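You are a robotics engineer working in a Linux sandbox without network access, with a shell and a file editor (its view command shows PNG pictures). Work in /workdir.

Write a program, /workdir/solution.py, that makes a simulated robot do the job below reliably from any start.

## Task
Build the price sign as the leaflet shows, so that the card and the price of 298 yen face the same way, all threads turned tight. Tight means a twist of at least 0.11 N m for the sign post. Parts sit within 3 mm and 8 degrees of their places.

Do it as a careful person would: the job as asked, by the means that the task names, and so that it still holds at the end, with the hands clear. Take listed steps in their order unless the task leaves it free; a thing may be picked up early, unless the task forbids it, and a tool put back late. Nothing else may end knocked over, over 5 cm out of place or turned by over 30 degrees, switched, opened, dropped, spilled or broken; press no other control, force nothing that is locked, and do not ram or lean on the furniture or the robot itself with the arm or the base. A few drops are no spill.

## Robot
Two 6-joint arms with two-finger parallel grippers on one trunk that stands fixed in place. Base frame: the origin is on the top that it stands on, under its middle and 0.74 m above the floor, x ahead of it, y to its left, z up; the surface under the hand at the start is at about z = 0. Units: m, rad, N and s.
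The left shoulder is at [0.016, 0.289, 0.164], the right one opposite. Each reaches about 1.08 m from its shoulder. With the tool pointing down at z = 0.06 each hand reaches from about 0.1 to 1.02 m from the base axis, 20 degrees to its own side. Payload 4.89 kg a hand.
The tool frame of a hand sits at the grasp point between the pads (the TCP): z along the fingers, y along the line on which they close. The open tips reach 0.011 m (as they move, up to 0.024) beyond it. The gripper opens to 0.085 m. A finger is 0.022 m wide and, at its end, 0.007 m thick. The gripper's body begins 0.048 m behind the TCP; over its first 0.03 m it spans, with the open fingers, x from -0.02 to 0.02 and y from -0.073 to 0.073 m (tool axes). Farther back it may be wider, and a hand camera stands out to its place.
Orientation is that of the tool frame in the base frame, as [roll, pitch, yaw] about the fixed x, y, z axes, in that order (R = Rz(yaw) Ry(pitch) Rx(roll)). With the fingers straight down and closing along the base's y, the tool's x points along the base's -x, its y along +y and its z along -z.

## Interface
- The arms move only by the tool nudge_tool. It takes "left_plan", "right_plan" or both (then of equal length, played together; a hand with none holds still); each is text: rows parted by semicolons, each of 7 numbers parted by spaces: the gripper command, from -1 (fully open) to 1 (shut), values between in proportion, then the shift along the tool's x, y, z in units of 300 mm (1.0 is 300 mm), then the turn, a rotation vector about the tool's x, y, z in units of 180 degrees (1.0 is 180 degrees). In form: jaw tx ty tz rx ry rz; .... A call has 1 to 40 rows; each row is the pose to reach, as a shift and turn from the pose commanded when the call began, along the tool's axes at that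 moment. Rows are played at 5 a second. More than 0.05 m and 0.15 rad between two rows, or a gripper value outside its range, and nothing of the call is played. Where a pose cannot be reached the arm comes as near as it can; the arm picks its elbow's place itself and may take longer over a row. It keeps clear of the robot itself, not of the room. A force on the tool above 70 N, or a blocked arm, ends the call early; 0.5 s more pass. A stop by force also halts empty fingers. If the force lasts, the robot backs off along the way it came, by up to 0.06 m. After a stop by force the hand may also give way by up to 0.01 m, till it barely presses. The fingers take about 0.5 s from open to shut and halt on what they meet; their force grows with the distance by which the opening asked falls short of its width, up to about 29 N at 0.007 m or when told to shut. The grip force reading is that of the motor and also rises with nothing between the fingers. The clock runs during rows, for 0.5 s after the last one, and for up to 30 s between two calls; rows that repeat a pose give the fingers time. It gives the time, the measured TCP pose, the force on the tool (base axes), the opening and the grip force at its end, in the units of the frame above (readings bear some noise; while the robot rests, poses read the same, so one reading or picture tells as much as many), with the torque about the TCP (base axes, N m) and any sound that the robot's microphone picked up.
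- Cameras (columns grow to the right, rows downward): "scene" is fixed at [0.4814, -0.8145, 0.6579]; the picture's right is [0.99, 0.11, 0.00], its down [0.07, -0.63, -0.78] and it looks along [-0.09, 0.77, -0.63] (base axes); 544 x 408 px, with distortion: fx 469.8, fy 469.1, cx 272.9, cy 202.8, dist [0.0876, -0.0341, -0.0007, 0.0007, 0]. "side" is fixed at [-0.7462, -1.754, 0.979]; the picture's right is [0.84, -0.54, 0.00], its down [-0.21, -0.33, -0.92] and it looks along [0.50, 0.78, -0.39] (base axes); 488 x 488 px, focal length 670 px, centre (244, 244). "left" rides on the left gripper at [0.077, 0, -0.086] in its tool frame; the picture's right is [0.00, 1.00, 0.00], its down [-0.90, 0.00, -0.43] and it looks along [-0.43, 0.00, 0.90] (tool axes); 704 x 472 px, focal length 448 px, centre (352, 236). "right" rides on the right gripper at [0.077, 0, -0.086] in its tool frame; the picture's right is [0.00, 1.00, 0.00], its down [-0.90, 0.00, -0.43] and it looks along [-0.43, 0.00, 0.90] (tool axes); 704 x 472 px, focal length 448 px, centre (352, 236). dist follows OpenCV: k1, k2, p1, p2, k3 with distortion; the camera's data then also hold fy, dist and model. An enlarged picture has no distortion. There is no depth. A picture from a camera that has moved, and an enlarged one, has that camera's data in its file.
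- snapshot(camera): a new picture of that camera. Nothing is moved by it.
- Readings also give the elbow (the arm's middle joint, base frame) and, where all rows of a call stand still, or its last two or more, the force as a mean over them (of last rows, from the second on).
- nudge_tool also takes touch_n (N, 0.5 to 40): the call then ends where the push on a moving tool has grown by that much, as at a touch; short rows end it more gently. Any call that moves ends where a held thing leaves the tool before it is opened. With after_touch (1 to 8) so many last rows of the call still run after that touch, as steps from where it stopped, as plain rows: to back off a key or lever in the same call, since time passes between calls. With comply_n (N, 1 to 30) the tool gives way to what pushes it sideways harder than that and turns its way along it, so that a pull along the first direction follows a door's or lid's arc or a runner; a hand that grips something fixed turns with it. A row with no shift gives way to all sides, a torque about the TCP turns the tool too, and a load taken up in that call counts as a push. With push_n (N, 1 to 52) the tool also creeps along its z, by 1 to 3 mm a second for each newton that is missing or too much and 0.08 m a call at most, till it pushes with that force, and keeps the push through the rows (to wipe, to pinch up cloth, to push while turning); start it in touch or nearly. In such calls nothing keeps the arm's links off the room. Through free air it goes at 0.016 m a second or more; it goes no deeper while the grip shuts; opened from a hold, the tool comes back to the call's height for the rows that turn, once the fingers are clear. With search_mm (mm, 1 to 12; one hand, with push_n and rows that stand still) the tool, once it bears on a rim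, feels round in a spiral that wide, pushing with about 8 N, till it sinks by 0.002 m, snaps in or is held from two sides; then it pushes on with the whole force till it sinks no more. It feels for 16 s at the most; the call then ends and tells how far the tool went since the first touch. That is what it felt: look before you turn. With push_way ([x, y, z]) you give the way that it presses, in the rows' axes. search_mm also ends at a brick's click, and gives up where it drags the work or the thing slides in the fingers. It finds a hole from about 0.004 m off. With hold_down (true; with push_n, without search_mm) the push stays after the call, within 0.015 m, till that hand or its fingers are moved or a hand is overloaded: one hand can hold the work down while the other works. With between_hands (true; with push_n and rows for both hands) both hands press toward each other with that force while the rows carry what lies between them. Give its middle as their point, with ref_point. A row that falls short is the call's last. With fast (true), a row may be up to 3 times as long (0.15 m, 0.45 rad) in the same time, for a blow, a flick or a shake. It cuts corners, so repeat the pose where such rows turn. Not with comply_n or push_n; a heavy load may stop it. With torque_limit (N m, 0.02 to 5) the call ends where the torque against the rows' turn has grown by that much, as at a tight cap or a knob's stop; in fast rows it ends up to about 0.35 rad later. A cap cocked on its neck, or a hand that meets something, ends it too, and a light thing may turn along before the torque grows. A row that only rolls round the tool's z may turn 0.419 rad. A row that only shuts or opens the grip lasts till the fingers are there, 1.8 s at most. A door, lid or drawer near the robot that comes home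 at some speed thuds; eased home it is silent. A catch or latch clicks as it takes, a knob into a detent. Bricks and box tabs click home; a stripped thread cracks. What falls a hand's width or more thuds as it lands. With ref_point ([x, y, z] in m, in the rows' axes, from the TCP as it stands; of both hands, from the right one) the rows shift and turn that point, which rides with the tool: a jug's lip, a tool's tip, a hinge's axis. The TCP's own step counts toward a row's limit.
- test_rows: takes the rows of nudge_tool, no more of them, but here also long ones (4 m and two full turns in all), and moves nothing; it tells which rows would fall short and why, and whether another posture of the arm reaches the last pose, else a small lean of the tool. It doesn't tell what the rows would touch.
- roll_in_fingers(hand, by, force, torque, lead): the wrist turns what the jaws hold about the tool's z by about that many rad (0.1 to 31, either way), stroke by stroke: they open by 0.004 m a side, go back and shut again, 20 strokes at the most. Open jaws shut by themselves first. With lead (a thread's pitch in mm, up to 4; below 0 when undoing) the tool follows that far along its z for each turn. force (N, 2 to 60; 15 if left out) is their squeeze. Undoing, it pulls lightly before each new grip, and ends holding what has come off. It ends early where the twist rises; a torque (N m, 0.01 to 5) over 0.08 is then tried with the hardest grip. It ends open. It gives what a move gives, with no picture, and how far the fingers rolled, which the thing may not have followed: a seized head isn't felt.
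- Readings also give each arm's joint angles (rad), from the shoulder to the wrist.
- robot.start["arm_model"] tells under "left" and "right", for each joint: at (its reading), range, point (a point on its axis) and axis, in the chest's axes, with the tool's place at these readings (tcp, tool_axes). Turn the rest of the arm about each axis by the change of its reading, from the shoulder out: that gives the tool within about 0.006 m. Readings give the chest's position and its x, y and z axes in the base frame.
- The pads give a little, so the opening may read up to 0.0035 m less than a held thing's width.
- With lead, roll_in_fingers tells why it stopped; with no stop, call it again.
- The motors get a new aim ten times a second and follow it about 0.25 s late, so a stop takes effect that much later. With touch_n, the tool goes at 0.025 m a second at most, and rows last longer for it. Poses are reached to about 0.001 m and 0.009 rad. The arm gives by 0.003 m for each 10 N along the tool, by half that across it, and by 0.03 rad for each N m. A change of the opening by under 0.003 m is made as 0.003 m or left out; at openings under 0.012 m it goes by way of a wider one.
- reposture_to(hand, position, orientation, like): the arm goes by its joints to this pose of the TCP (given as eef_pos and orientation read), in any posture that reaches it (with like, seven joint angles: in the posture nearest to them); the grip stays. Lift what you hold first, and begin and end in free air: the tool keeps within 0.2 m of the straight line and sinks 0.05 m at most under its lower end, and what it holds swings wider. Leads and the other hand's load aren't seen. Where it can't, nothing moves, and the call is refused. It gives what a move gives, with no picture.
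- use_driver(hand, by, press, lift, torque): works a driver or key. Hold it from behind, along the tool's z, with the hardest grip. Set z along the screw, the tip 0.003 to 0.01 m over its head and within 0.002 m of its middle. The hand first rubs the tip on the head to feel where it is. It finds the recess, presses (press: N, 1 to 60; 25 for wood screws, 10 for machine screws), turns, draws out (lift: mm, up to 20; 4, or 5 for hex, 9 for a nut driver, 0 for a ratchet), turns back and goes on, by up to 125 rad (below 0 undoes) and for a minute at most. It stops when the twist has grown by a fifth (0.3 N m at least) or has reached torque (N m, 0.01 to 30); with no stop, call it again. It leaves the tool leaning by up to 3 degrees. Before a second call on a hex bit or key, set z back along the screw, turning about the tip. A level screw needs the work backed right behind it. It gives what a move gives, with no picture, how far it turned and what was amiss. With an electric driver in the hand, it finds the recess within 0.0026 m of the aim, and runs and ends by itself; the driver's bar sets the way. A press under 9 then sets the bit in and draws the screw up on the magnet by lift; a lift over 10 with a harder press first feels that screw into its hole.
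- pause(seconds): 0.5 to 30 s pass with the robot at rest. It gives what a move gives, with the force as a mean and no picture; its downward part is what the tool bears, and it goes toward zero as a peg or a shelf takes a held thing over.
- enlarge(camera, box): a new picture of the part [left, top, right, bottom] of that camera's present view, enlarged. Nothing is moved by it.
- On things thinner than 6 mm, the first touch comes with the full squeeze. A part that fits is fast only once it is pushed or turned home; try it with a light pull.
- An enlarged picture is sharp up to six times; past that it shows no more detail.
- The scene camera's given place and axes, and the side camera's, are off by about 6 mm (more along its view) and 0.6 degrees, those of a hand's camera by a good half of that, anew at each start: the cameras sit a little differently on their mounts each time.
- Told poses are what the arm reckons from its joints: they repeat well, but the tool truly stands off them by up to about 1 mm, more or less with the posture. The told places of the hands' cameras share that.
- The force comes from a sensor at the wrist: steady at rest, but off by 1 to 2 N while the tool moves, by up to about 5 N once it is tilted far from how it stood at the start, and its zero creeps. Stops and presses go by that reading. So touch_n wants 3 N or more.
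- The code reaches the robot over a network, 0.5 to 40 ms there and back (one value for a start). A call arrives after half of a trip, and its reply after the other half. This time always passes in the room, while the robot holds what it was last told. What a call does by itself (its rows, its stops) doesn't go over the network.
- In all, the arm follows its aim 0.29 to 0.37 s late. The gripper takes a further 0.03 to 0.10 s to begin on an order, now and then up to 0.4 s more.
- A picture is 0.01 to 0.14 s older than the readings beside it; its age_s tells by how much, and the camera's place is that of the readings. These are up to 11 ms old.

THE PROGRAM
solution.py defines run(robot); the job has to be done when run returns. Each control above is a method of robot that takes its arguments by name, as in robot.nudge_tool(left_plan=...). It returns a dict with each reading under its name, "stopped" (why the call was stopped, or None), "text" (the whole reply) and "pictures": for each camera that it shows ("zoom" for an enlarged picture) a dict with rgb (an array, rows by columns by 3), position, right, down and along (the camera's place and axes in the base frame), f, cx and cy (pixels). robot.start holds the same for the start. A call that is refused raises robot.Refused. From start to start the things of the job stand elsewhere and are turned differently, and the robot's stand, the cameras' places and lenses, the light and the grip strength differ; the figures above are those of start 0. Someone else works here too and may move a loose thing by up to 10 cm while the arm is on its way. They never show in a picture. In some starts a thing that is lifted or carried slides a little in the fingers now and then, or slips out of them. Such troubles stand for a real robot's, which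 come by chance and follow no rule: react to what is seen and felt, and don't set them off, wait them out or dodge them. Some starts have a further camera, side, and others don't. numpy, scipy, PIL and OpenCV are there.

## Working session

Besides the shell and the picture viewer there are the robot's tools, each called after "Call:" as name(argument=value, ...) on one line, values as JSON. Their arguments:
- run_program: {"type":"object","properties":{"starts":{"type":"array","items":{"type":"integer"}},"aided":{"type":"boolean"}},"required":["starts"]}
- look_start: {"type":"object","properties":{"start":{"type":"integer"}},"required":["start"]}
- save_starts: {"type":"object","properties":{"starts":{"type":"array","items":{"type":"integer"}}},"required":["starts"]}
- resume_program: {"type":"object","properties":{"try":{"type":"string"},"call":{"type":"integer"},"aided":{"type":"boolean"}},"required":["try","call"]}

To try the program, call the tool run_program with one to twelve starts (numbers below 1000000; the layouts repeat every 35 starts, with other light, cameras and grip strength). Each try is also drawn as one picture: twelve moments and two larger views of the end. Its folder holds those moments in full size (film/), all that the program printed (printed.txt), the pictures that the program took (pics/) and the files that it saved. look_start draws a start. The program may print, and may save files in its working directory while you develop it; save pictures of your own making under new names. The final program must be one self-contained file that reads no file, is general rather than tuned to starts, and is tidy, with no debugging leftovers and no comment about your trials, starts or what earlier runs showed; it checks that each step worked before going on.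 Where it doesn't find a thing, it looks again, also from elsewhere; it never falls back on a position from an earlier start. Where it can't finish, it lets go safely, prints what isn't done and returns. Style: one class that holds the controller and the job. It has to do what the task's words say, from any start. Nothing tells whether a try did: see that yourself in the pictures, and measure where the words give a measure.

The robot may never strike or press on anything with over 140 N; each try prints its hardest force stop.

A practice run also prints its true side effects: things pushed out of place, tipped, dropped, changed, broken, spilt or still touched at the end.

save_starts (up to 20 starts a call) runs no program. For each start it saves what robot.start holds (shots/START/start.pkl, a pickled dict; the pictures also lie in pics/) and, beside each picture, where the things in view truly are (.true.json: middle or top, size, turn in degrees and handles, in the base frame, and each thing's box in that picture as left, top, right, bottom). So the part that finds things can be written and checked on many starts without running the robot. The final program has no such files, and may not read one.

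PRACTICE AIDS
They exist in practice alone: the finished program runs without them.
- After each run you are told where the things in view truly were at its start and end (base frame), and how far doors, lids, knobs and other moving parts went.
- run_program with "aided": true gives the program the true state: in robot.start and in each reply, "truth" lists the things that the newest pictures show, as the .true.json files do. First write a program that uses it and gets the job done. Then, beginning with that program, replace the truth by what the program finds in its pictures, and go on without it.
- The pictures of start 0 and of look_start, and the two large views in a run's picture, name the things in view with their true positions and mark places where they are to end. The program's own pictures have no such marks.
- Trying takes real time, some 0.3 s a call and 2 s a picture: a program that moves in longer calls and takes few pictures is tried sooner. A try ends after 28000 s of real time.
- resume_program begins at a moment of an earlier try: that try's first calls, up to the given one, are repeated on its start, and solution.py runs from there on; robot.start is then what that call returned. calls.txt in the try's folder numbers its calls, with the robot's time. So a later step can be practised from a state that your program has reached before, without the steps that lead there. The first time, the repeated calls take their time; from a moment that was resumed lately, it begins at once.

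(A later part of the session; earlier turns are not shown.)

```bash
cd /workdir/dev; cat p1_looks.py p2_init.py
```

```text
# What the cameras see of each thing: convex pieces, each with the tint that sets it off and whether it belongs to
# the thing's outline or is a mark on its surface.
def block(length, width, bottom, top, x=0.0):
    return np.unique(list(product((x - length / 2, x + length / 2), (-width / 2, width / 2), (bottom, top))), axis=0)


def rounded(length, width, height, radius):
    """A block with all its edges rounded."""
    insets = radius * (1 - np.cos(np.radians([0, 45, 90])))
    return np.vstack([block(length - 2 * a, width - 2 * a, b, height - b) for a, b in zip(insets, insets[::-1])])


def rings(*sizes, x=0.0):
    """Points on level circles, each given by its diameter and height."""
    angles = np.arange(28) * np.pi / 14
    return np.vstack([np.c_[x + diameter / 2 * np.cos(angles), diameter / 2 * np.sin(angles), np.full(28, z)] for diameter, z in sizes])


def sheet(left, right, front, back):
    """A patch on the leaflet's slope."""
    return np.array([(x, y, 0.002 + 1.428 * y) for x in (left, right) for y in (front, back)])


def body(tint, *pieces):
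    return [(tint, True, piece) for piece in pieces]


def marks(tint, *pieces):
    return [(tint, False, piece) for piece in pieces]


RAIL_BODY = [block(0.21, 0.017, 0, 0.022), *(rings((0.025, 0), (0.025, 0.022), x=x) for x in STUDS)]
STAR = [np.array([(0.03 * np.cos(angle), y, 0.0416 + 0.024 * np.sin(angle)) for angle in ROUND[first::3] + np.pi / 12
                  for y in (-0.002, 0.002)]) for first in range(3)]
LOOKS = {
    "foot": body("dark", rounded(0.26, 0.09, 0.01, 0.003)) + marks("bright", *(rings((0.0062, 0.021), x=x) for x in STUDS)),
    "post": marks("bright", rings((0.022, 0.04)), rings((0.0066, 0.151))),
    "black rail": body("dark", *RAIL_BODY) + marks("dim", *(block(0.038, 0.0054, 0.022, 0.022, x) for x in SLOTS)),
    "red rail": body("red", *RAIL_BODY) + marks("dim", block(0.172, 0.005, 0.022, 0.022)),
    "tile": body("yellow", block(0.036, 0.005, 0, 0.056)) + marks("any", block(0.036, 0.005, 0.056, 0.056)),
    "tube": marks("shiny", rings((0.022, 0.052))) + marks("dark", rings((0.0126, 0.052))) + body("any", rings((0.022, 0), (0.022, 0.052))),
    "cap": body("red", rings((0.022, 0), (0.022, 0.019), (0.017, 0.0235), (0.006, 0.026))),
    "card": marks("bright", block(0.17, 0.004, 0.09, 0.09)) + body("any", block(0.17, 0.004, 0, 0.09)),
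    "flag": body("orange", block(0.04, 0.0184, 0, 0.016), *STAR),
    "peg block": body("wood", rounded(0.15, 0.06, 0.012, 0.0015)),
    "tile rack": body("wood", block(0.26, 0.044, 0, 0.02)) + marks("dark", *(block(0.038, 0.0056, 0.02, 0.02, x) for x in RACK_SLOTS)),
    "card rack": body("wood", block(0.2, 0.06, 0, 0.02)),
    "leaflet": marks("ink", sheet(0.059, 0.193, 0.012, 0.036)) + marks("bright", sheet(-0.21, 0.21, 0, 0.184)),
}
LOOKS_LYING = {**LOOKS, "tube": body("bright", rings((0.0205, 0.0005), (0.0205, 0.0515))),
               "post": body("bright", rings((0.0205, 0.0005), (0.0205, 0.0395)), rings((0.009, 0.04), (0.009, 0.149)))}
BODY = {kind: pieces[0][0] for kind, pieces in LOOKS.items() if pieces[0][1]}


def looks(kind, pose):
    return (LOOKS if stands(pose) else LOOKS_LYING)[kind]


def resting(kind, *rotations):
    """The poses of a part that rests on the table, turned like this."""
    corners = np.vstack([piece for *_, piece in LOOKS[kind] + LOOKS_LYING[kind]])
    return [shift(z=-moved(rotation, corners)[:, 2].min()) @ rotation for rotation in rotations]


# How a part may come to rest when it falls over; it can be laid down in the first of these poses.
ON_ITS_BACK = turn(x=-np.pi / 2)
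FALLEN = {"post": resting("post", turn(y=1.625)), "tube": resting("tube", turn(y=np.pi / 2)), "cap": resting("cap", turn(y=np.pi / 2)),
          "flag": resting("flag", turn(x=-0.14) @ ON_ITS_BACK, turn(y=1.33)),
          "tile": resting("tile", *(turn(*slope) @ ON_ITS_BACK for slope in ((0, 0), (0.55, 0), (0, 0.55), (1.1, 0), (0, 1.2))))}
FAINT = 0.03
# The least and the most redness, yellowness and brightness (the table's is 1) of each tint.
COLOURS = {"red": ((0.27, -0.1, 0.2), (1, 0.13, 1.1)), "orange": ((0.22, 0.14, 0.2), (1, 0.6, 1.1)),
           "yellow": ((-0.05, 0.26, 0.4), (0.15, 1, 2)), "wood": ((0.045, 0.075, 0.55), (0.16, 0.25, 1.5)),
           "dark": ((-0.06, -0.08, 0), (0.05, 0.04, 0.62)), "ink": ((-0.06, -0.08, 0), (1, 0.08, 0.62)),
           **dict.fromkeys(("bright", "shiny"), ((-0.05, -0.1, 1.16), (0.07, 0.08, 9)))}
# What stands on the table and how many of it, in the order in which it is looked for.
STOCK = {"foot": 1, "tile rack": 1, "card rack": 1, "peg block": 1, "red rail": 1, "black rail": 1, "leaflet": 1,
         "post": 2, "flag": 1, "cap": 2, "tube": 2}
TABLE = (-0.2, -0.7), (0.72, 0.68)
CELL = 0.002
# Where the right hand's camera first looks down from (x, y, yaw), and the parts of its picture that show the fingers.
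SURVEY = (0.24, -0.02, 0.4), (0.42, -0.05, 0), (0.4, -0.4, 0), (0.27, -0.34, 0)
FINGER_WINDOWS = (0, 295, 264, 472), (440, 295, 704, 472)
SURE = 0.55
# Points on the printed part of a face, in rows from the top.
PRINTS = {kind: np.stack(np.meshgrid(np.linspace(-half, half, 25), -front, np.linspace(top, bottom, 33), indexing="ij"), -1)[:, 0].swapaxes(0, 1)
          for kind, (half, front, top, bottom) in {"tile": (0.016, 0.0026, 0.054, 0.017), "card": (0.08, 0.0035, 0.085, 0.025)}.items()}
MARKS = "2", "5", "8", "9", "yen"
GLYPHS = np.array([[[sign == "#" for sign in glyph] for glyph in row.split()] for row in """\
    ...#####...  .#########.  ...#####...  ...#####...  ...........
    .#########.  .#########.  .#########.  ..########.  ...........
    .##########  .####......  ##########.  .##########  ...........
    #####..####  .###.......  ####...####  .####..####  ...........
    #####..####  .########..  ####..#####  #####..####  ###########
    .#....#####  .#########.  .#########.  #####..####  ##..###..##
    ......####.  .####.#####  .########..  .##########  ##...#...##
    .....####..  .......####  ##########.  .##########  ##...#...##
    ....#####..  .......####  ####...####  ...########  ###########
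    ..#####....  ####...####  ####..#####  .......####  ###########
    ..####.....  #####..####  ####..#####  .####..####  ##.......##
    .##########  ###########  ##########.  .####.#####  ##.......##
    ###########  .#########.  .#########.  .#########.  ##......###
    ###########  ..#######..  ..#######..  ..#######..  ##.....####""".splitlines()], float).swapaxes(0, 1)

# A finger as boxes (length, distance from the pad's face, width, back and front end behind the tip) ...
FINGER = [(0.0235, -0.0004, 0.008, 0.04, -0.0008), (0.022, 0.002, 0.02, 0.08, 0.01), (0.042, 0.002, 0.07, 0.1, 0.039)]
# ... and the edges that the camera sees of it when it is fully open (mm).
FINGER_EDGES = [("dark", (10.16, 43.8, 9.05), (10.16, 48.1, 9.05)),
                ("dark", (-6, 42.6, 11.25), (6, 42.6, 11.25)),
                ("dark", (-10.97, 42.633, -22.75), (-10.97, 42.606, 5.25)),
                ("dark", (10.97, 49.175, 6.25), (10.97, 49.18, 0.25)),
                ("bright", (10.97, 49.184, -3.75), (10.97, 49.204, -23.75)),
                ("bright", (10.97, 48.64, -26.14), (10.97, 45.14, -26.14))]


class SignBuilder:
    def __init__(self, robot):
        self.robot, self.reading = robot, robot.start
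        self.aim = {hand: self.tool(hand) for hand in HANDS}
        self.jaw = dict.fromkeys(HANDS, -1.0)
        self.held = dict.fromkeys(HANDS)
        self.busy = "right"
        self.things, self.sign, self.misses = [], None, []
        self.headroom = 0.29
        self.mounts = dict.fromkeys(HANDS, CAMERA)
        self.greys = dict.fromkeys(HANDS, np.full(3, 140.0))
```

```bash
cd /workdir/dev; cat p2_arm.py p3_plan.py
```

```text
    # ------------------------------------------------------------------ the robot's body

    @staticmethod
    def arm_shape(hand, tool):
        """The arm with its tool at this pose: spheres for its links and the wrist's roll; None if out of reach."""
        mirror = MIRROR[hand]
        along, across = tool[:3, 2] * mirror, tool[:3, 0] * mirror
        wrist = tool[:3, 3] * mirror - HAND_LENGTH * along
        span = np.hypot(*(wrist - ARM_BASE)[:2])
        if span < WRIST_OFFSET + 0.03:
            return None
        pan = np.arctan2(*(wrist - ARM_BASE)[1::-1]) - np.arcsin(WRIST_OFFSET / span)
        out, side = np.array([np.cos(pan), np.sin(pan), 0]), np.array([-np.sin(pan), np.cos(pan), 0])
        link = unit(np.cross(along, side))
        knuckle = wrist - WRIST_LINK * link
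        u, v = (knuckle - ARM_BASE) @ out, (knuckle - ARM_BASE)[2]
        cosine = (u * u + v * v - UPPER_ARM ** 2 - FOREARM ** 2) / (2 * UPPER_ARM * FOREARM)
        if not -0.95 < cosine < 0.97 or abs(along @ side) > 0.9:
            return None
        bend = np.arccos(cosine)
        lift = np.arctan2(u, v) - np.arctan2(FOREARM * np.sin(bend), UPPER_ARM + FOREARM * cosine)
        if lift < -1.55 or abs(pan) > 2.8:
            return None
        elbow = ARM_BASE + UPPER_ARM * (np.sin(lift) * out + np.cos(lift) * UP)
        near = np.vstack([beads(ARM_BASE * [1, 1, 0.1], ARM_BASE * [1, 1, 0.2], 0.08, 1),
                          beads(ARM_BASE * [1, 1, 0.45], ARM_BASE * [1, 1, 1.12], 0.06, 4),
                          beads(ARM_BASE + 0.04 * side, ARM_BASE + 0.158 * side, 0.06, 5),
                          beads(ARM_BASE + 0.138 * side, elbow + 0.138 * side, 0.052, 12)])
        middle = np.vstack([beads(elbow + 0.02 * side, elbow + 0.147 * side, 0.056, 4),
                            beads(elbow + 0.007 * side, knuckle - 0.127 * side, 0.04, 11)])
        far = np.vstack([beads(knuckle - 0.147 * side, knuckle, 0.042, 5),
                         beads(knuckle - 0.02 * link, wrist, 0.042, 4),
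                         beads(wrist - 0.02 * along, wrist + 0.1 * along, 0.042, 4)])
        for spheres in (near, middle, far):
            spheres[:, :3] *= mirror
        roll = np.arctan2(np.cross(-link, across) @ along, -link @ across)
        return Record(near=near, middle=middle, far=far, roll=roll, pan=pan)

    @staticmethod
    def tip_reach(opening):
        """How far the finger tips stand out beyond the TCP; they swing on links."""
        sine = 0.635 - (FULL_OPENING - opening) / 2 / 0.05715
        return 0.011 + 0.05715 * (np.sqrt(1 - sine ** 2) - 0.7725)

    def hand_shape(self, tool, opening):
        """Spheres for the fingers, the gripper's body and the camera."""
        half, tip = opening / 2, self.tip_reach(opening)
        pads = [(x, half + 0.0035, tip - depth, 0.005) for x in (-0.006, 0, 0.006) for depth in (0.005, 0.014)]
        pads += [(0, half + 0.006, tip - 0.026, 0.011)]
        links = [(0, half + 0.012, tip - 0.046, 0.015), (0, half * 0.75 + 0.025, tip - 0.062, 0.016),
                 (0, half * 0.3 + 0.04, -0.08, 0.02)]
        spheres = np.array([(x, side * y, z, r) for x, y, z, r in pads + links for side in (-1, 1)]
                           + [(0, 0, -0.068, 0.022), (0, 0, -0.095, 0.03), (0, 0, -0.13, 0.04),
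                              (0.082, 0, -0.1, 0.019), (0.055, 0, -0.113, 0.014), (-0.043, 0, -0.103, 0.024)])
        spheres[:, :3] = moved(tool, spheres[:, :3])
        return spheres

    @staticmethod
    def gap_between(a, b):
        distances = np.linalg.norm(a[:, None, :3] - b[None, :, :3], axis=2)
        return (distances - a[:, None, 3] - b[None, :, 3]).min()

    def body_gap(self, hand, tool, opening, other_tool=None):
        """The room to spare between this arm and itself, the trunk and the other arm."""
        arm = self.arm_shape(hand, tool)
        if arm is None or abs(arm.roll) > 2.95:
            return -1.0
        gripper = self.hand_shape(tool, opening)
        moving = np.vstack([arm.near[9:], arm.middle, arm.far, gripper])
        gaps = [self.gap_between(np.vstack([arm.far, gripper]), arm.near) - 0.033,
                self.gap_between(gripper[-3:], arm.middle) - 0.01,
                self.gap_between(moving, TRUNK) - 0.01]
        other_tool = self.aim[OTHER[hand]] if other_tool is None else other_tool
        other = self.arm_shape(OTHER[hand], other_tool)
        if other is not None:
            spheres = [other.near, other.middle, other.far, self.hand_shape(other_tool, FULL_OPENING)]
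            gaps.append(self.gap_between(moving, np.vstack(spheres)) - 0.05)
        return min(gaps)

    # ------------------------------------------------------------------ moving

    def tool(self, hand):
        """The measured pose of the tool."""
        pose = shift(*self.reading[hand + "_eef_pos"])
        pose[:3, :3] = Rotation.from_euler("xyz", self.reading[hand + "_orientation"]).as_matrix()
        return pose

    def opening(self, hand):
        return self.reading[hand + "_grip_width"]

    def force(self, hand):
        return np.array(self.reading[hand + "_ft_force"])

    def keep_reading(self, hand, reply):
        """Takes a reply over and keeps the commanded pose within one step of the controller from the measured one."""
        self.reading = reply
        tool, aim = self.tool(hand), self.aim[hand]
        slack = 0.0 if reply["stopped"] else 1.0
        offset = np.clip(aim[:3, 3] - tool[:3, 3], -0.0008 * slack, 0.0008 * slack)
        twist = np.clip(rotation_vector(inverse(tool) @ aim), -0.006 * slack, 0.006 * slack)
        self.aim[hand] = shift(*offset) @ tool @ turn(*twist)
        if self.held[hand]:
            self.held[hand].pose = tool @ self.held[hand].grip

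    def play(self, hand, poses, **options):
        """Moves the tool through the poses, a row each, and tells why it stopped, if it did."""
        for first in range(0, len(poses), 40):
            chunk, back = poses[first:first + 40], inverse(self.aim[hand])
            rows = [[self.jaw[hand], *(back @ pose)[:3, 3] / 0.3, *rotation_vector(back @ pose) / np.pi] for pose in chunk]
            plan = "; ".join(" ".join(f"{value:.6f}" for value in row) for row in rows)
            reply = self.robot.nudge_tool(**{hand + "_plan": plan}, **options)
            self.aim[hand] = chunk[-1]
            if first + 40 >= len(poses) or reply["stopped"]:
                self.keep_reading(hand, reply)
                return reply["stopped"]

    def set_opening(self, hand, opening):
        """Chooses the opening that the next rows ask for."""
        self.jaw[hand] = float(np.clip(1 - 2 * opening / FULL_OPENING, -1, 1))

    def move_fingers(self, hand, opening):
        self.set_opening(hand, opening)
        self.play(hand, [self.aim[hand]] * 2)

    @staticmethod
    def line(start, goal, step=0.045, spin=None, pivot=None):
        """Poses from start to goal: straight, or round the pivot; spin is the turn about the upright."""
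        if spin is None:
            spin = rotation_vector(goal @ inverse(start))[2]
        rest = rotation_vector(inverse(start) @ turn(z=-spin) @ goal)
        a, b = start[:3, 3], goal[:3, 3]
        length = np.linalg.norm(b - a)
        if pivot is not None:
            from_pivot, to_pivot = complex(*(a - pivot)[:2]), complex(*(b - pivot)[:2])
            sweep = np.log(to_pivot / from_pivot)
            length = np.hypot(abs(sweep) * max(abs(from_pivot), abs(to_pivot)), b[2] - a[2])
        count = int(np.ceil(max(length / step, (abs(spin) + np.linalg.norm(rest)) / 0.135, 1)))
        shares = np.arange(1, count + 1) / count
        if count > 1:
            shares = np.r_[0.4 / count, shares[:-1], 1 - 0.4 / count, 1]
        poses = []
        for share in shares:
            pose = turn(z=spin * share) @ start @ turn(*rest * share)
            pose[:3, 3] = a + (b - a) * share
            if pivot is not None:
                point = from_pivot * np.exp(sweep * share)
                pose[:2, 3] = pivot[:2] + [point.real, point.imag]
            poses.append(pose)
        return poses

    @staticmethod
    def at_height(pose, height):
        return shift(z=height - pose[2, 3]) @ pose

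    def follow(self, hand, poses):
        """Moves through free air and settles at the last pose."""
        goal = poses[-1]
        for _ in range(3):
            stopped = self.play(hand, poses + [goal])
            miss = np.linalg.norm((self.tool(hand) - goal)[:3, 3])
            if stopped or miss > 0.03:
                break
            if miss < 0.002:
                return
            poses = self.line(self.aim[hand], goal)
        raise Trouble(f"the {hand} arm did not get there ({stopped or 'out of reach'})")

    def go(self, hand, goal, step=0.045):
        self.follow(hand, self.line(self.aim[hand], goal, step))

    # ------------------------------------------------------------------ keeping clear

    @staticmethod
    def corners(kind):
        """Points all over the outline of a part."""
        points = []
        for *middle, a, b, c, _ in SHAPES[kind]:
            spans = [np.linspace(-half, half, 2 + int(half / 0.015)) for half in (a, b, c)]
            points += [np.add(middle, point) for point in product(*spans)]
        return np.array(points)

    @staticmethod
    def distance_to(thing, points):
        """How far each point lies outside the thing."""
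        solids = SHAPES[thing.kind]
        local = np.abs(((points - thing.pose[:3, 3]) @ thing.pose[:3, :3])[:, None] - solids[:, :3])
        out = local - solids[:, 3:6]
        to_drum = np.hypot(local[..., 0], local[..., 1]) - solids[:, 3]
        out[..., :2] = np.where(solids[:, 6:] > 0, np.stack([to_drum, np.full_like(to_drum, -1)], -1), out[..., :2])
        return (np.linalg.norm(np.maximum(out, 0), axis=2) + np.minimum(out.max(2), 0)).min(1)

    def room_gap(self, spheres, but=None):
        """The least distance from the spheres to the things on the table."""
        gap = 1.0
        for thing in self.things:
            reach = np.linalg.norm(spheres[:, :3] - thing.pose[:3, 3], axis=1).min()
            if thing is not but and reach < (0.45 if thing.kind == "leaflet" else 0.25):
                spare = 0.012 if thing.kind == "leaflet" else 0.0
                gap = min(gap, (self.distance_to(thing, spheres[:, :3]) - spheres[:, 3]).min() - spare)
        return gap

    def work_gap(self, hand, tool, opening, other_tool, but):
        """The room to spare for a hand at work on a part; below 0, the pose will not do."""
        body = self.body_gap(hand, tool, opening, other_tool)
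        if body < -0.03:
            return body
        spheres = np.vstack([self.hand_shape(tool, opening), self.arm_shape(hand, tool).far])
        height = spheres[:, 2] - spheres[:, 3]
        return min(body, self.room_gap(spheres, but) - 0.003, height.min() + 0.02, height[FINGER_BEADS:].min() - 0.008)

    def travel_gaps(self, hand, tool):
        """The room around the arm and its load: to the robot, to the things, and to the table."""
        part = self.held[hand]
        opening = part.pinch.width if part else max(self.opening(hand), (1 - self.jaw[hand]) / 2 * FULL_OPENING)
        body = self.body_gap(hand, tool, opening)
        if body <= -1:
            return np.full(3, -1.0)
        arm = self.arm_shape(hand, tool)
        spheres = np.vstack([self.hand_shape(tool, opening), arm.far, arm.middle])
        if part:
            load = np.pad(moved(tool @ part.grip, self.corners(part.kind)), ((0, 0), (0, 1)))
            other = self.arm_shape(OTHER[hand], self.aim[OTHER[hand]])
            body = min(body, self.gap_between(load, np.vstack([TRUNK, arm.near, other.near])) - 0.015)
            spheres = np.vstack([spheres, load])
        return np.array([body, self.room_gap(spheres, part), (spheres[:, 2] - spheres[:, 3]).min()])

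    def way_up(self, hand, pose, height, slack):
        """Key poses from this one to the height, first back or outward if the arm's own base is in the way."""
        floor = np.minimum(self.travel_gaps(hand, pose), (0, 0.015, 0)) - (slack, 0.003, 0.003)
        outward = unit((pose[:3, 3] - ARM_BASE * MIRROR[hand]) * [1, 1, 0])
        steps = [moved(turn(z=angle), outward * far) for far in (0.06, 0.14) for angle in (0, 0.7, -0.7, 1.4, -1.4)]
        for step in [np.zeros(3), -0.06 * pose[:3, 2], *steps, *(step + 0.05 * UP for step in steps)]:
            aside = shift(*step) @ pose
            keys = [pose, aside, self.at_height(aside, max(height, aside[2, 3]))]
            if all((self.travel_gaps(hand, between) >= floor).all() for between in self.through(keys, 0.02)):
                return keys
        return None

    def through(self, keys, step):
        legs = [self.line(a, b, step) for a, b in zip(keys, keys[1:]) if not np.allclose(a, b, atol=1e-4)]
        return [pose for leg in legs for pose in leg]

    def route(self, hand, start, goal, slack):
        """Poses that rise, cross over clear of the robot and the things, and sink to the goal."""
        base, step = ARM_BASE * MIRROR[hand], 0.035 if self.held[hand] else 0.045
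        spin = wrapped(heading(goal @ turn(z=np.pi / 2)) - heading(start @ turn(z=np.pi / 2)))
        for height in LEVELS:
            up, down = self.way_up(hand, start, height, slack), self.way_up(hand, goal, height, slack)
            if up is None or down is None:
                continue
            ends = np.minimum(self.travel_gaps(hand, up[-1]), self.travel_gaps(hand, down[-1]))
            floor = (max(min(ends[0], 0), -0.02) - slack, 0.05 - 2 * slack if self.held[hand] else 0.025, 0.11)
            for pivot, extra in product((None, base, base - [0.15, 0, 0]), (0, -np.sign(spin) * 2 * np.pi)):
                across = self.line(up[-1], down[-1], step, spin + extra, pivot)
                if all((self.travel_gaps(hand, pose) >= floor).all() for pose in across):
                    return self.through(up, step) + across + self.through(down[::-1], step)
        return None

    def way_to(self, hand, goal):
        """Poses of a clear route, by way of a pose ahead of the arm if there is no direct one; None if there is none."""
        detours = [[]] + [[self.park_pose(hand, bearing)] for bearing in (0.9, 0.3, -0.4)]
        for slack in (0.003, 0.015):
            if all(any(self.way_up(hand, end, height, slack) for height in LEVELS) for end in (self.aim[hand], goal)):
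                for stops in detours:
                    keys = [self.aim[hand], *stops, goal]
                    legs = [self.route(hand, a, b, slack) for a, b in zip(keys, keys[1:])]
                    if None not in legs:
                        return sum(legs, [])
        return None

    def travel(self, hand, goal):
        poses = self.way_to(hand, goal)
        if poses is None:
            raise Trouble(f"the {hand} arm finds no way there")
        self.follow(hand, poses)

    @contextmanager
    def supposing(self, *parts):
        """Lets a plan change what is known of the hands and these parts, and takes it all back."""
        aim, held, states = dict(self.aim), dict(self.held), [dict(vars(part)) for part in parts]
        try:
            yield
        finally:
            self.aim, self.held = aim, held
            for part, state in zip(parts, states):
                vars(part).update(state)

    def suppose_parked(self, hand, bearing):
        """Goes on planning as if way had been made for the hand."""
        if self.body_gap(OTHER[hand], self.park_pose(OTHER[hand], bearing), FULL_OPENING) < 0.01:
            self.aim[hand] = self.park_pose(hand, 0.3)
        self.aim[OTHER[hand]] = self.park_pose(OTHER[hand], bearing)

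    @staticmethod
    def park_pose(hand, bearing):
        place = (ARM_BASE * [1, 1, 0] + 0.42 * np.array([np.cos(bearing), np.sin(bearing), 1])) * MIRROR[hand]
        return flat(*place, bearing * MIRROR[hand][1]) @ DOWN

    def park(self, hand, bearing=PARKS[0]):
        if not np.allclose(self.aim[hand], self.park_pose(hand, bearing), atol=0.02):
            self.travel(hand, self.park_pose(hand, bearing))

    def make_way(self, hand, bearing):
        """Parks the other arm so that this one has room; this one draws back first if it is in the way of that."""
        if self.body_gap(OTHER[hand], self.park_pose(OTHER[hand], bearing), FULL_OPENING) < 0.01:
            self.travel(hand, self.park_pose(hand, 0.3))
        self.park(OTHER[hand], bearing)
        self.busy = hand

    # ------------------------------------------------------------------ choosing grips

    @staticmethod
    def stand_off(grasp):
        """The pose from which a part is looked at and approached."""
        return shift(z=0.03) @ grasp @ shift(z=-0.085)

    def grasp_gap(self, way, part, other_tool):
        gap = 1.0
        for pose in (way.tool, shift(z=0.03) @ way.tool, self.stand_off(way.tool)):
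            gap = min(gap, self.work_gap(way.hand, pose, way.pinch.opening, other_tool, part))
            if gap < -0.03:
                break
        return gap

    def placing(self, hand, part, hold, goal, turns):
        """The turn of the goal that suits a part that is held like this best, and the room to spare with it."""
        other_tool, opening = self.park_pose(OTHER[hand], PARKS[0]), min(hold.pinch.width + 0.014, hold.pinch.opening)

        def rating(angle):
            tool = goal @ turn(z=angle) @ inverse(hold.grip)
            if tool[2, 2] > -0.4:
                return -1.0, angle, -1.0
            gap = min(self.work_gap(hand, shift(z=rise) @ tool, opening, other_tool, part) for rise in (0, 0.04, 0.12))
            roll = abs(self.arm_shape(hand, tool).roll) if gap > -0.03 else np.pi
            return min(gap, 0.012) - 0.001 * roll, angle, gap
        return max(map(rating, turns))[1:]

    def finger_tips(self, tool, opening):
        return moved(tool, list(product((-0.011, 0.011), (-opening / 2, opening / 2), [self.tip_reach(opening)])))

    def within(self, part, tool, width):
        """The tool's pose in the part, drawn back till the finger tips pass neither its underside nor the side it lies on."""
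        outline, up = self.corners(part.kind), part.pose[2, :3]
        side = np.argmax(np.abs(up))
        for axis, spare in ((UP, 0.002), (np.eye(3)[side] * np.sign(up[side]), 0.0005 if part.kind == "tile" else 0.002)):
            tool = shift(*axis * max((outline @ axis).min() + spare - (self.finger_tips(tool, width) @ axis).min(), 0)) @ tool
        return tool

    def grasps(self, part):
        """The ways to take a part, the plainest first."""
        ways, is_standing = [], stands(part.pose)
        for hold in PINCHES[part.kind][:1 if is_standing else None]:
            yaws = ROUND if part.kind in ROUND_KINDS and is_standing else (0, np.pi)
            for place, yaw, tilt in product(hold.places, yaws, TILTS if is_standing else ALL_TILTS):
                in_part = hold.frame @ shift(place) @ turn(z=yaw) @ turn(y=tilt) @ DOWN @ shift(z=-PINCH_DEPTH)
                if (part.pose @ in_part)[2, 2] > -0.4 or abs((part.pose @ in_part)[2, 1]) > 0.6:
                    continue
                drawn_back = self.within(part, in_part, hold.width)
                tool, palm = part.pose @ drawn_back, self.hand_shape(part.pose @ drawn_back, hold.width)[-6:]
                bite = -self.distance_to(part, moved(tool, [(x, 0, self.tip_reach(hold.width) - 0.002) for x in (-0.009, 0, 0.009)]))
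                if (self.distance_to(part, palm[:, :3]) < palm[:, 3] - 0.002).any() or not is_standing and (
                        bite.max() < -0.001 or self.finger_tips(tool, hold.opening)[:, 2].min() < -0.001 or part.kind == "post" and hold.mounts):
                    continue
                cost = np.arccos(-tool[2, 2].clip(-1, 1)) + 12 * abs(place) + 0.5 * sum(np.allclose(tool, miss, atol=0.03) for miss in self.misses)
                if not is_standing:
                    cost += 1.5 * (in_part[2, 2] > -0.55) + abs(tool[2, 1])
                for hand in HANDS:
                    if arm := self.arm_shape(hand, tool):
                        ways.append(Record(hand=hand, tool=tool, grip=inverse(drawn_back), pinch=hold, mounts=hold.mounts and place == 0,
                                           cost=cost + 0.04 * abs(arm.roll) + 0.1 * (hand != self.busy)))
        return sorted(ways, key=lambda way: way.cost)

    def rated_grasps(self, part, goal):
        """The ways to take a part that leave room for the hand, the best first; direct ones also mount it."""
        waiting = []
        for way in self.grasps(part):
            while waiting and waiting[0].rating <= way.cost:
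                yield waiting.pop(0)
            parks = [self.park_pose(OTHER[way.hand], bearing) for bearing in PARKS]
            gaps = [self.grasp_gap(way, part, park) for park in parks]
            roomy = [self.body_gap(way.hand, self.stand_off(way.tool), 0, park) for park in parks]
            choice = int(gaps[1] > gaps[0] + 0.002 or roomy[0] < min(0.05, roomy[1] - 0.002))
            way.park, way.gap = PARKS[choice], gaps[choice]
            if way.gap > -0.02:
                way.turn, room = self.placing(way.hand, part, way, goal, TURNS[part.kind]) if way.mounts else (0, -1)
                way.direct = room > 0
                way.rating = way.cost + 0.7 * (not way.direct) + 30 * max(0.008 - way.gap, 0) + 300 * np.clip(-way.gap - 0.002, 0, 0.01)
                waiting = sorted(waiting + [way], key=lambda other: other.rating)
        yield from waiting

    def choose_grasp(self, part, target, stops=2):
        """The best way to take the part that the arm can follow through to the target, with so many stopovers at most."""
        goal = self.pose_of(target)
        for way in islice(self.rated_grasps(part, goal), (2, 3, 16)[stops]):
            if stops < 2 and way.gap < 0.003 or not (stops or way.direct):
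                continue
            with self.supposing(part):
                hand = way.hand
                self.suppose_parked(hand, way.park)
                if self.way_to(hand, self.stand_off(way.tool)):
                    self.held[hand], self.aim[hand] = part, shift(z=0.03) @ way.tool
                    part.grip, part.pinch = way.grip, way.pinch
                    if (self.way_to(hand, self.lookout(hand, goal @ turn(z=way.turn), target.entry)) if way.direct
                            else self.stopover(hand, target, stops - 1)):
                        return way
        return None

    @staticmethod
    def pose_of(place):
        return place.holder.pose @ place.seat if place.holder else place.seat

    def the(self, kind):
        return next(thing for thing in self.things if thing.kind == kind)

    def empty_slots(self, part):
        """The places that hold a tile or the card upright and are not taken."""
        rack = self.the(f"{part.kind} rack")
        slots = [Record(holder=rack, seat=shift(x, 0, 0.006), entry=0.014) for x in (RACK_SLOTS if part.kind == "tile" else [0])]
        slots += [Record(holder=self.sign, seat=shift(x, 0, 0.056), entry=0.016) for x in SLOTS if part.kind == "tile"]
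        return [Record(**{**vars(slot), "seat": slot.seat @ turn(z=yaw)}) for slot in slots for yaw in (0, np.pi)
                if all(apart(other.pose, self.pose_of(slot)) > 0.02 for other in self.things if other.kind == part.kind and other is not part)]

    def free_spots(self, hand, part, rests):
        """The places on the table where the held part can be put down in one of these poses, the roomy and handy ones first."""
        rests = [rest for rest in rests if (rest @ inverse(part.grip))[2, 2] < -0.4]
        middle, base = self.corners(part.kind).mean(0), shift(*ARM_BASE * MIRROR[hand])
        spots = [flat(x, y, 0, yaw) @ shift(*-moved(rest, middle)[:2]) @ rest for rest in rests
                 for x, y, yaw in product(np.arange(0.16, 0.53, 0.04), np.arange(-0.4, 0.5, 0.04), ROUND[::3])]
        spots.sort(key=lambda spot: abs(apart(spot, base) - 0.42) + 0.5 * apart(spot, self.aim[hand]))
        outline = self.corners(part.kind)
        for least, most in ((0.04, np.inf), (0.02, 0.04)):
            for spot in spots:
                if least < self.room_gap(np.pad(moved(spot, outline), ((0, 0), (0, 1))), part) <= most:
                    yield Record(holder=None, seat=spot, entry=0.0)

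    def stopover(self, hand, target, stops):
        """A place where the held part can be put down to be taken anew, standing or, with one more stop, lying; or None."""
        part = self.held[hand]
        choices = [(0, self.empty_slots(part) if part.kind in LEANING else self.free_spots(hand, part, [np.eye(4)]))]
        if stops and part.kind in FALLEN:
            choices.append((1, self.free_spots(hand, part, [FALLEN[part.kind][0] @ turn(z=yaw) for yaw in (0, np.pi)])))
        for stops, places in choices:
            roomy = (place for place in places if self.placing(hand, part, part, self.pose_of(place), [0])[1] > (0 if place.holder else 0.008))
            for place in islice(roomy, 20):
                over = shift(z=place.entry + 0.05) @ self.pose_of(place) @ inverse(part.grip)
                with self.supposing(part):
                    self.held[hand], self.aim[hand], part.pose = None, over, self.pose_of(place)
                    leads_on = target is None or self.choose_grasp(part, target, stops)
                if leads_on and self.way_to(hand, over):
                    return place
        return None
```

```bash
cd /workdir/dev; cat p4_see.py
```

```text
    # ------------------------------------------------------------------ pictures

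    def picture(self, hand, window=None):
        """A new picture from the hand's camera, or an enlarged part of one."""
        if window is None:
            data = self.robot.snapshot(camera=hand)["pictures"][hand]
        else:
            data = self.robot.enlarge(camera=hand, box=[int(value) for value in window])["pictures"]["zoom"]
        view = self.view_from(hand, self.tool(hand), self.tool(OTHER[hand]), self.opening(hand))
        view.rgb, view.f, view.centre = data["rgb"].astype(np.float32), data["f"], np.array([data["cx"], data["cy"]]) - 0.5
        return view

    def close_up(self, hand, points):
        """An enlarged picture of the points."""
        pixels = self.project(self.view_from(hand, self.tool(hand), self.tool(OTHER[hand]), 0), points)
        half = PICTURE_SIZE / 2 * np.clip((np.ptp(pixels, axis=0) / PICTURE_SIZE).max() * 1.15 + 0.03, 0.2, 1)
        middle = np.clip((pixels.min(0) + pixels.max(0)) / 2, half, PICTURE_SIZE - half)
        return self.picture(hand, [*(middle - half), *(middle + half)])

    def view_from(self, hand, tool, other_tool, opening):
        """The camera's data for this pose of the tool, with the parts of the robot that may stand in its way."""
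        tip = self.tip_reach(opening)
        fingers = np.array([box(length, width, tip - back, tip - front, y=side * (opening / 2 + inner + width / 2))
                            for length, inner, width, back, front in FINGER for side in (-1, 1)])
        own, other = self.arm_shape(hand, tool), self.arm_shape(OTHER[hand], other_tool)
        spheres = [TRUNK, self.hand_shape(other_tool, self.opening(OTHER[hand]))]
        spheres += ([own.near, own.middle] if own else []) + ([other.near, other.middle, other.far] if other else [])
        return Record(hand=hand, tool=tool, fingers=fingers, spheres=np.vstack(spheres), masks=None,
                      f=FOCAL_LENGTH, centre=PICTURE_SIZE / 2)

    def camera(self, view):
        return view.tool @ self.mounts[view.hand]

    def project(self, view, points):
        """Columns and rows at which the points show."""
        local = moved(inverse(self.camera(view)), points)
        return local[..., :2] / np.maximum(local[..., 2:], 1e-3) * view.f + view.centre

    def colours(self, view, pixels):
        """Red, green and blue at these pixels, with the camera's colour cast taken out."""
        where = np.moveaxis(pixels[..., ::-1], -1, 0)
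        planes = [map_coordinates(view.rgb[..., i], where, order=1, mode="nearest") for i in range(3)]
        return np.stack(planes, -1) / self.greys[view.hand]

    @staticmethod
    def tint(colours, name):
        """A measure that falls from a surface of this kind to what lies around it."""
        red, green, blue = np.moveaxis(colours, -1, 0)
        if name in ("red", "orange"):
            return (red - green) / (red + green + 0.15)
        if name in ("yellow", "wood"):
            return (green - blue) / (green + blue + 0.15)
        return np.sqrt((green + 2 * blue) / 3) if name == "bright" else -np.sqrt((2 * red + green) / 3)

    @staticmethod
    def entry(solids, origin, rays, shrink=0.0):
        """After what share of each ray it first enters one of the solids; infinite if it never does."""
        start, half, rays = origin - solids[:, :3], solids[:, 3:6] - shrink, rays[:, None] + 1e-12
        first, last = (-half * np.sign(rays) - start) / rays, (half * np.sign(rays) - start) / rays
        square, inner = (rays[..., :2] ** 2).sum(2), (rays[..., :2] * start[:, :2]).sum(2)
        rest = inner ** 2 - square * ((start[:, :2] ** 2).sum(1) - half[:, 0] ** 2)
        root, is_drum = np.sign(rest) * np.sqrt(np.abs(rest)), solids[:, 6] > 0
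        first[:, is_drum, :2] = ((-inner - root) / square)[:, is_drum, None]
        last[:, is_drum, :2] = ((-inner + root) / square)[:, is_drum, None]
        first, last = first.max(2), last.min(2)
        return np.where((first < last) & (last > 0), first, np.inf).min(1)

    def in_sight(self, view, points, things, merging=None):
        """Which points the picture shows; with merging, not those in front of a thing of that colour either."""
        eye, pixels = self.camera(view)[:3, 3], self.project(view, points)
        rays = points - eye
        seen = ((pixels > 4) & (pixels < PICTURE_SIZE - 5)).all(1)
        seen &= self.entry(view.fingers, self.mounts[view.hand][:3, 3], rays @ view.tool[:3, :3]) > 1
        centres = view.spheres[:, :3] - eye
        shares = np.clip(rays @ centres.T / (rays ** 2).sum(1)[:, None], 0, 1)
        squares = (centres ** 2).sum(1) - shares * (2 * rays @ centres.T - shares * (rays ** 2).sum(1)[:, None])
        seen &= (squares > (view.spheres[:, 3] + 0.004) ** 2).all(1)
        for thing in things:
            share = self.entry(SHAPES[thing.kind], moved(inverse(thing.pose), eye), rays @ thing.pose[:3, :3], 0.0004)
            seen &= np.isinf(share) if merging and BODY.get(thing.kind) == merging else share > 1
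        return seen

    # ------------------------------------------------------------------ fitting models to edges

    @staticmethod
    def outline(corners, pixels):
        """Points on the outline of a convex piece whose corners show at these pixels, and the outline's way at each."""
        order = cv2.convexHull(pixels.astype(np.float32), returnPoints=False)[:, 0]
        points, ways = [], []
        for a, b in zip(corners[order], corners[np.roll(order, -1)]):
            length = np.linalg.norm(b - a)
            count = 1 if length < 0.003 else int(np.clip(length / 0.003, 4, 40))
            points.append(a + np.outer((np.arange(count) + 0.7) / (count + 0.4), b - a))
            ways.append(np.tile((b - a) / length, (count, 1)))
        return np.vstack(points), np.vstack(ways), pixels[order]

    def edges(self, view, kind, pose, things):
        """The edges of a thing that the picture should show, in the thing's frame, each group with its tint."""
        pieces, groups = looks(kind, pose), []
        outlines = [self.outline(corners, self.project(view, moved(pose, corners))) for *_, corners in pieces]
        hulls = [hull for (_, is_body, _), (*_, hull) in zip(pieces, outlines) if is_body]
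        for (tint, is_body, _), (points, ways, own) in zip(pieces, outlines):
            places = moved(pose, points)
            if is_body:
                seen, pixels = self.in_sight(view, places, things, tint), self.project(view, places)[:, None]
                for hull in hulls:
                    inward = unit(np.roll(hull, -1, 0) - hull)[:, ::-1] * [-1, 1]
                    seen &= hull is own or ((pixels - hull) * inward).sum(2).min(1) < 0.1
            else:
                seen = self.in_sight(view, places, things + [Record(kind=kind, pose=pose)] * (kind != "leaflet"))
            groups.append((tint, points[seen], ways[seen]))
        return groups

    def find_edges(self, view, pose, tint, points, ways, reach):
        """Across each edge, within reach: the pixel where the tint falls most, the edge's normal and that fall."""
        places = moved(pose, points)
        pixels = self.project(view, places)
        along = unit(self.project(view, moved(pose, points + 1e-4 * ways)) - pixels)
        normals = along[:, ::-1] * [1, -1]
        width = float(np.clip(reach * view.f / np.linalg.norm(places - self.camera(view)[:3, 3], axis=1).mean(), 1.5, 60))
        steps = np.arange(-int(width * 2) - 8, int(width * 2) + 9) / 2
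        grid = pixels[:, None, None] + steps[:, None, None] * normals[:, None, None] + np.arange(-1, 2)[:, None] * along[:, None, None]
        colours = self.colours(view, grid).mean(2)
        either_way = tint in ("any", "shiny")
        profile = np.sqrt(colours) if either_way else self.tint(colours, tint)
        fall = -gaussian_filter1d(profile, 1.6, axis=1, order=1)[:, 7:-7] * 6
        fall = np.abs(fall).mean(2) if either_way else fall
        steps, rows = steps[7:-7], np.arange(len(points))
        peaks = (fall[:, 1:-1] >= fall[:, :-2]) & (fall[:, 1:-1] > fall[:, 2:])
        best = (np.minimum(fall[:, 1:-1], 0.25 + 0.2 * fall[:, 1:-1]) * peaks * (1 - 0.5 * (steps[1:-1] / width) ** 2)).argmax(1) + 1
        before, at, after = fall[rows, best - 1], fall[rows, best], fall[rows, best + 1]
        offsets = steps[best] + np.clip(0.25 * (before - after) / np.minimum(before - 2 * at + after, -1e-9), -0.25, 0.25)
        return pixels + offsets[:, None] * normals, normals, np.maximum(at, 0) * peaks[rows, best - 1], width

    def fit(self, views, edges_in, pose, freedom, reach, frame=np.eye(4)):
        """Moves a model till its edges lie on those of the pictures.

        freedom: how far it may be off along and about the axes of a frame in it. Gives the pose, the share
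        of the edges that were found there, that of the first piece's worst side, their number, and how uncertain each
        of the six values remains.
        """
        freedom, values, start = np.array(freedom, float), np.zeros(6), pose

        def posed(values):
            return start @ frame @ shift(*values[:3] * freedom[:3]) @ turn(*values[3:] * freedom[3:]) @ inverse(frame)
        for reach in np.geomspace(reach, 0.0008, 2 + int(np.log2(reach / 0.0008) * 1.3)).tolist() + [0.0008]:
            pose = posed(values)
            sets = [(view, points, *self.find_edges(view, pose, tint, points, ways, reach), piece, tint not in ("any", "dim"))
                    for view in views for piece, (tint, points, ways) in enumerate(edges_in(view, pose)) if len(points)]
            if not sets:
                return Record(pose=start, share=0.0, worst=0.0, count=0, doubt=freedom)
            falls = np.concatenate([entry[4] for entry in sets])
            widths, pieces, telling = np.vstack([np.tile(entry[5:], (len(entry[4]), 1)) for entry in sets]).T

            def misses(values):
                return np.concatenate([((self.project(view, moved(posed(values), points)) - found) * normals).sum(1)
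                                       for view, points, found, normals, *_ in sets])
            miss = misses(values)
            slopes = np.stack([(misses(values + 0.01 * axis) - miss) / 0.01 for axis in np.eye(6)], 1)
            change = np.zeros(6)
            for scale in (1, 0.6, 0.4, 0.25, 0.25):
                spread = np.maximum(scale * widths, 0.5)
                weights = np.clip(falls / FAINT - 0.5, 0, 1) / (1 + ((miss + slopes @ change) / spread) ** 2) ** 2 / spread
                stiffness = slopes.T @ (slopes * weights[:, None]) + np.eye(6)
                change = -np.linalg.solve(stiffness, slopes.T @ (weights * miss) + values)
            values, miss = values + change, miss + slopes @ change
        found = (falls > FAINT) & (np.abs(miss) < np.maximum(widths, 1.3))
        facing = np.concatenate([np.arctan2(*entry[3].T) for entry in sets])
        sides = (pieces * 4 + np.round(facing * 2 / np.pi) % 4).astype(int)
        sizes = np.bincount(sides)[sides]
        weights = telling * np.minimum(sizes, 6) / sizes
        worst = min((found[sides == side].mean() for side in range(4) if (sides == side).sum() > 9), default=1.0)
        return Record(pose=posed(values), share=weights @ found / max(weights.sum(), 1), worst=worst, count=telling.sum(),
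                      doubt=np.sqrt(np.diag(np.linalg.inv(stiffness))) * freedom)

    def standing_near(self, pose, but):
        return [thing for thing in self.things if thing is not but and apart(thing.pose, pose) < 0.4]

    def locate(self, views, kind, pose, freedom, reach, but=None, frame=np.eye(4)):
        """Fits a thing of this kind to the pictures, from about this pose."""
        near = self.standing_near(pose, but)
        return self.fit(views, lambda view, at: self.edges(view, kind, at, near), pose, freedom, reach, frame)

    def locate_on_table(self, views, kind, pose, play, reach, but=None, loose=0.0):
        """Fits a thing that may have slid or turned on what it rests on; a loose one may also lean otherwise."""
        spin = 0 if kind in ROUND_KINDS and stands(pose) else play * (10 if stands(pose) else 20)
        middle = inverse(pose) @ shift(*moved(pose, self.corners(kind).mean(0)))
        return self.locate(views, kind, pose, (play, play, loose, loose * 40, loose * 40, spin), reach, but, middle)

    def locate_seated(self, views, part, pose):
        """Fits a part that sits on a holder at about this pose; one that leans in its slot is given upright, with its lean."""
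        if part.kind not in (*LEANING, "flag"):
            return self.locate(views, part.kind, pose, (0.001, 0.001, 0.0015, 0.02, 0.015, 0.01), 0.004, part)
        slot = shift(z=-0.078 * (part.kind == "flag"))
        fit = max((self.locate(views, part.kind, pose @ slot @ turn(x=lean) @ inverse(slot), (0.002, 0.0007, 0, 0.02, 0, 0.02), 0.004, part, slot)
                   for lean in (0, 0.025, -0.025, 0.055, -0.055)), key=lambda fit: fit.share)
        fit.lean = rotation_vector(inverse(pose) @ fit.pose)[0]
        fit.pose = fit.pose @ slot @ turn(x=-fit.lean) @ inverse(slot)
        return fit

    def calibrate(self, hand, views):
        """Finds how the camera sits on the hand from its pictures of the fully open fingers."""
        greys = [view.rgb[(view.rgb.min(2) > 70) & (np.ptp(view.rgb, axis=2) < 0.25 * view.rgb.max(2))] for view in views]
        self.greys[hand] = np.median(np.vstack(greys), axis=0)
        groups, shares = [], np.linspace(0, 1, 12)[:, None]
        for tint, *ends in FINGER_EDGES:
            for side, (a, b) in ((1, ends), (-1, ends[::-1])):
                a, b = np.multiply([a, b], [1e-3, side * 1e-3, 1e-3])
                groups.append((tint, a + shares * (b - a), np.tile(unit(b - a), (12, 1))))

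        def edges_in(view, pose):
            shown = [np.abs(2 * self.project(view, moved(pose, points)) - PICTURE_SIZE) < PICTURE_SIZE - 12 for _, points, _ in groups]
            return [(tint, points[ok], ways[ok]) for (tint, points, ways), ok in zip(groups, np.all(shown, 2))]
        views = [Record(**{**vars(view), "tool": np.eye(4)}) for view in views]
        result = self.fit(views, edges_in, np.eye(4), [0.004] * 3 + [0.008] * 3, 0.008)
        if result.share > 0.6:
            self.mounts[hand] = inverse(result.pose) @ self.mounts[hand]
        return result.share > 0.6

    def locate_with_load(self, views, holder, freedom, reach):
        """Fits a thing together with the parts that sit firmly on it."""
        members = [(holder, np.eye(4))] + [(part, part.seat) for part in self.things if part.holder is holder]

        def edges_in(view, pose):
            things = [Record(kind=part.kind, pose=pose @ seat) for part, seat in members]
            others = [thing for thing in self.standing_near(pose, holder) if thing.holder is not holder]
            return [(tint, moved(seat, points), ways @ seat[:3, :3].T) for thing, (_, seat) in zip(things, members)
                    if thing.kind not in (*LEANING, "flag")
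                    for tint, points, ways in self.edges(view, thing.kind, thing.pose, others + [t for t in things if t is not thing])]
        return self.fit(views, edges_in, holder.pose, freedom, reach)
```

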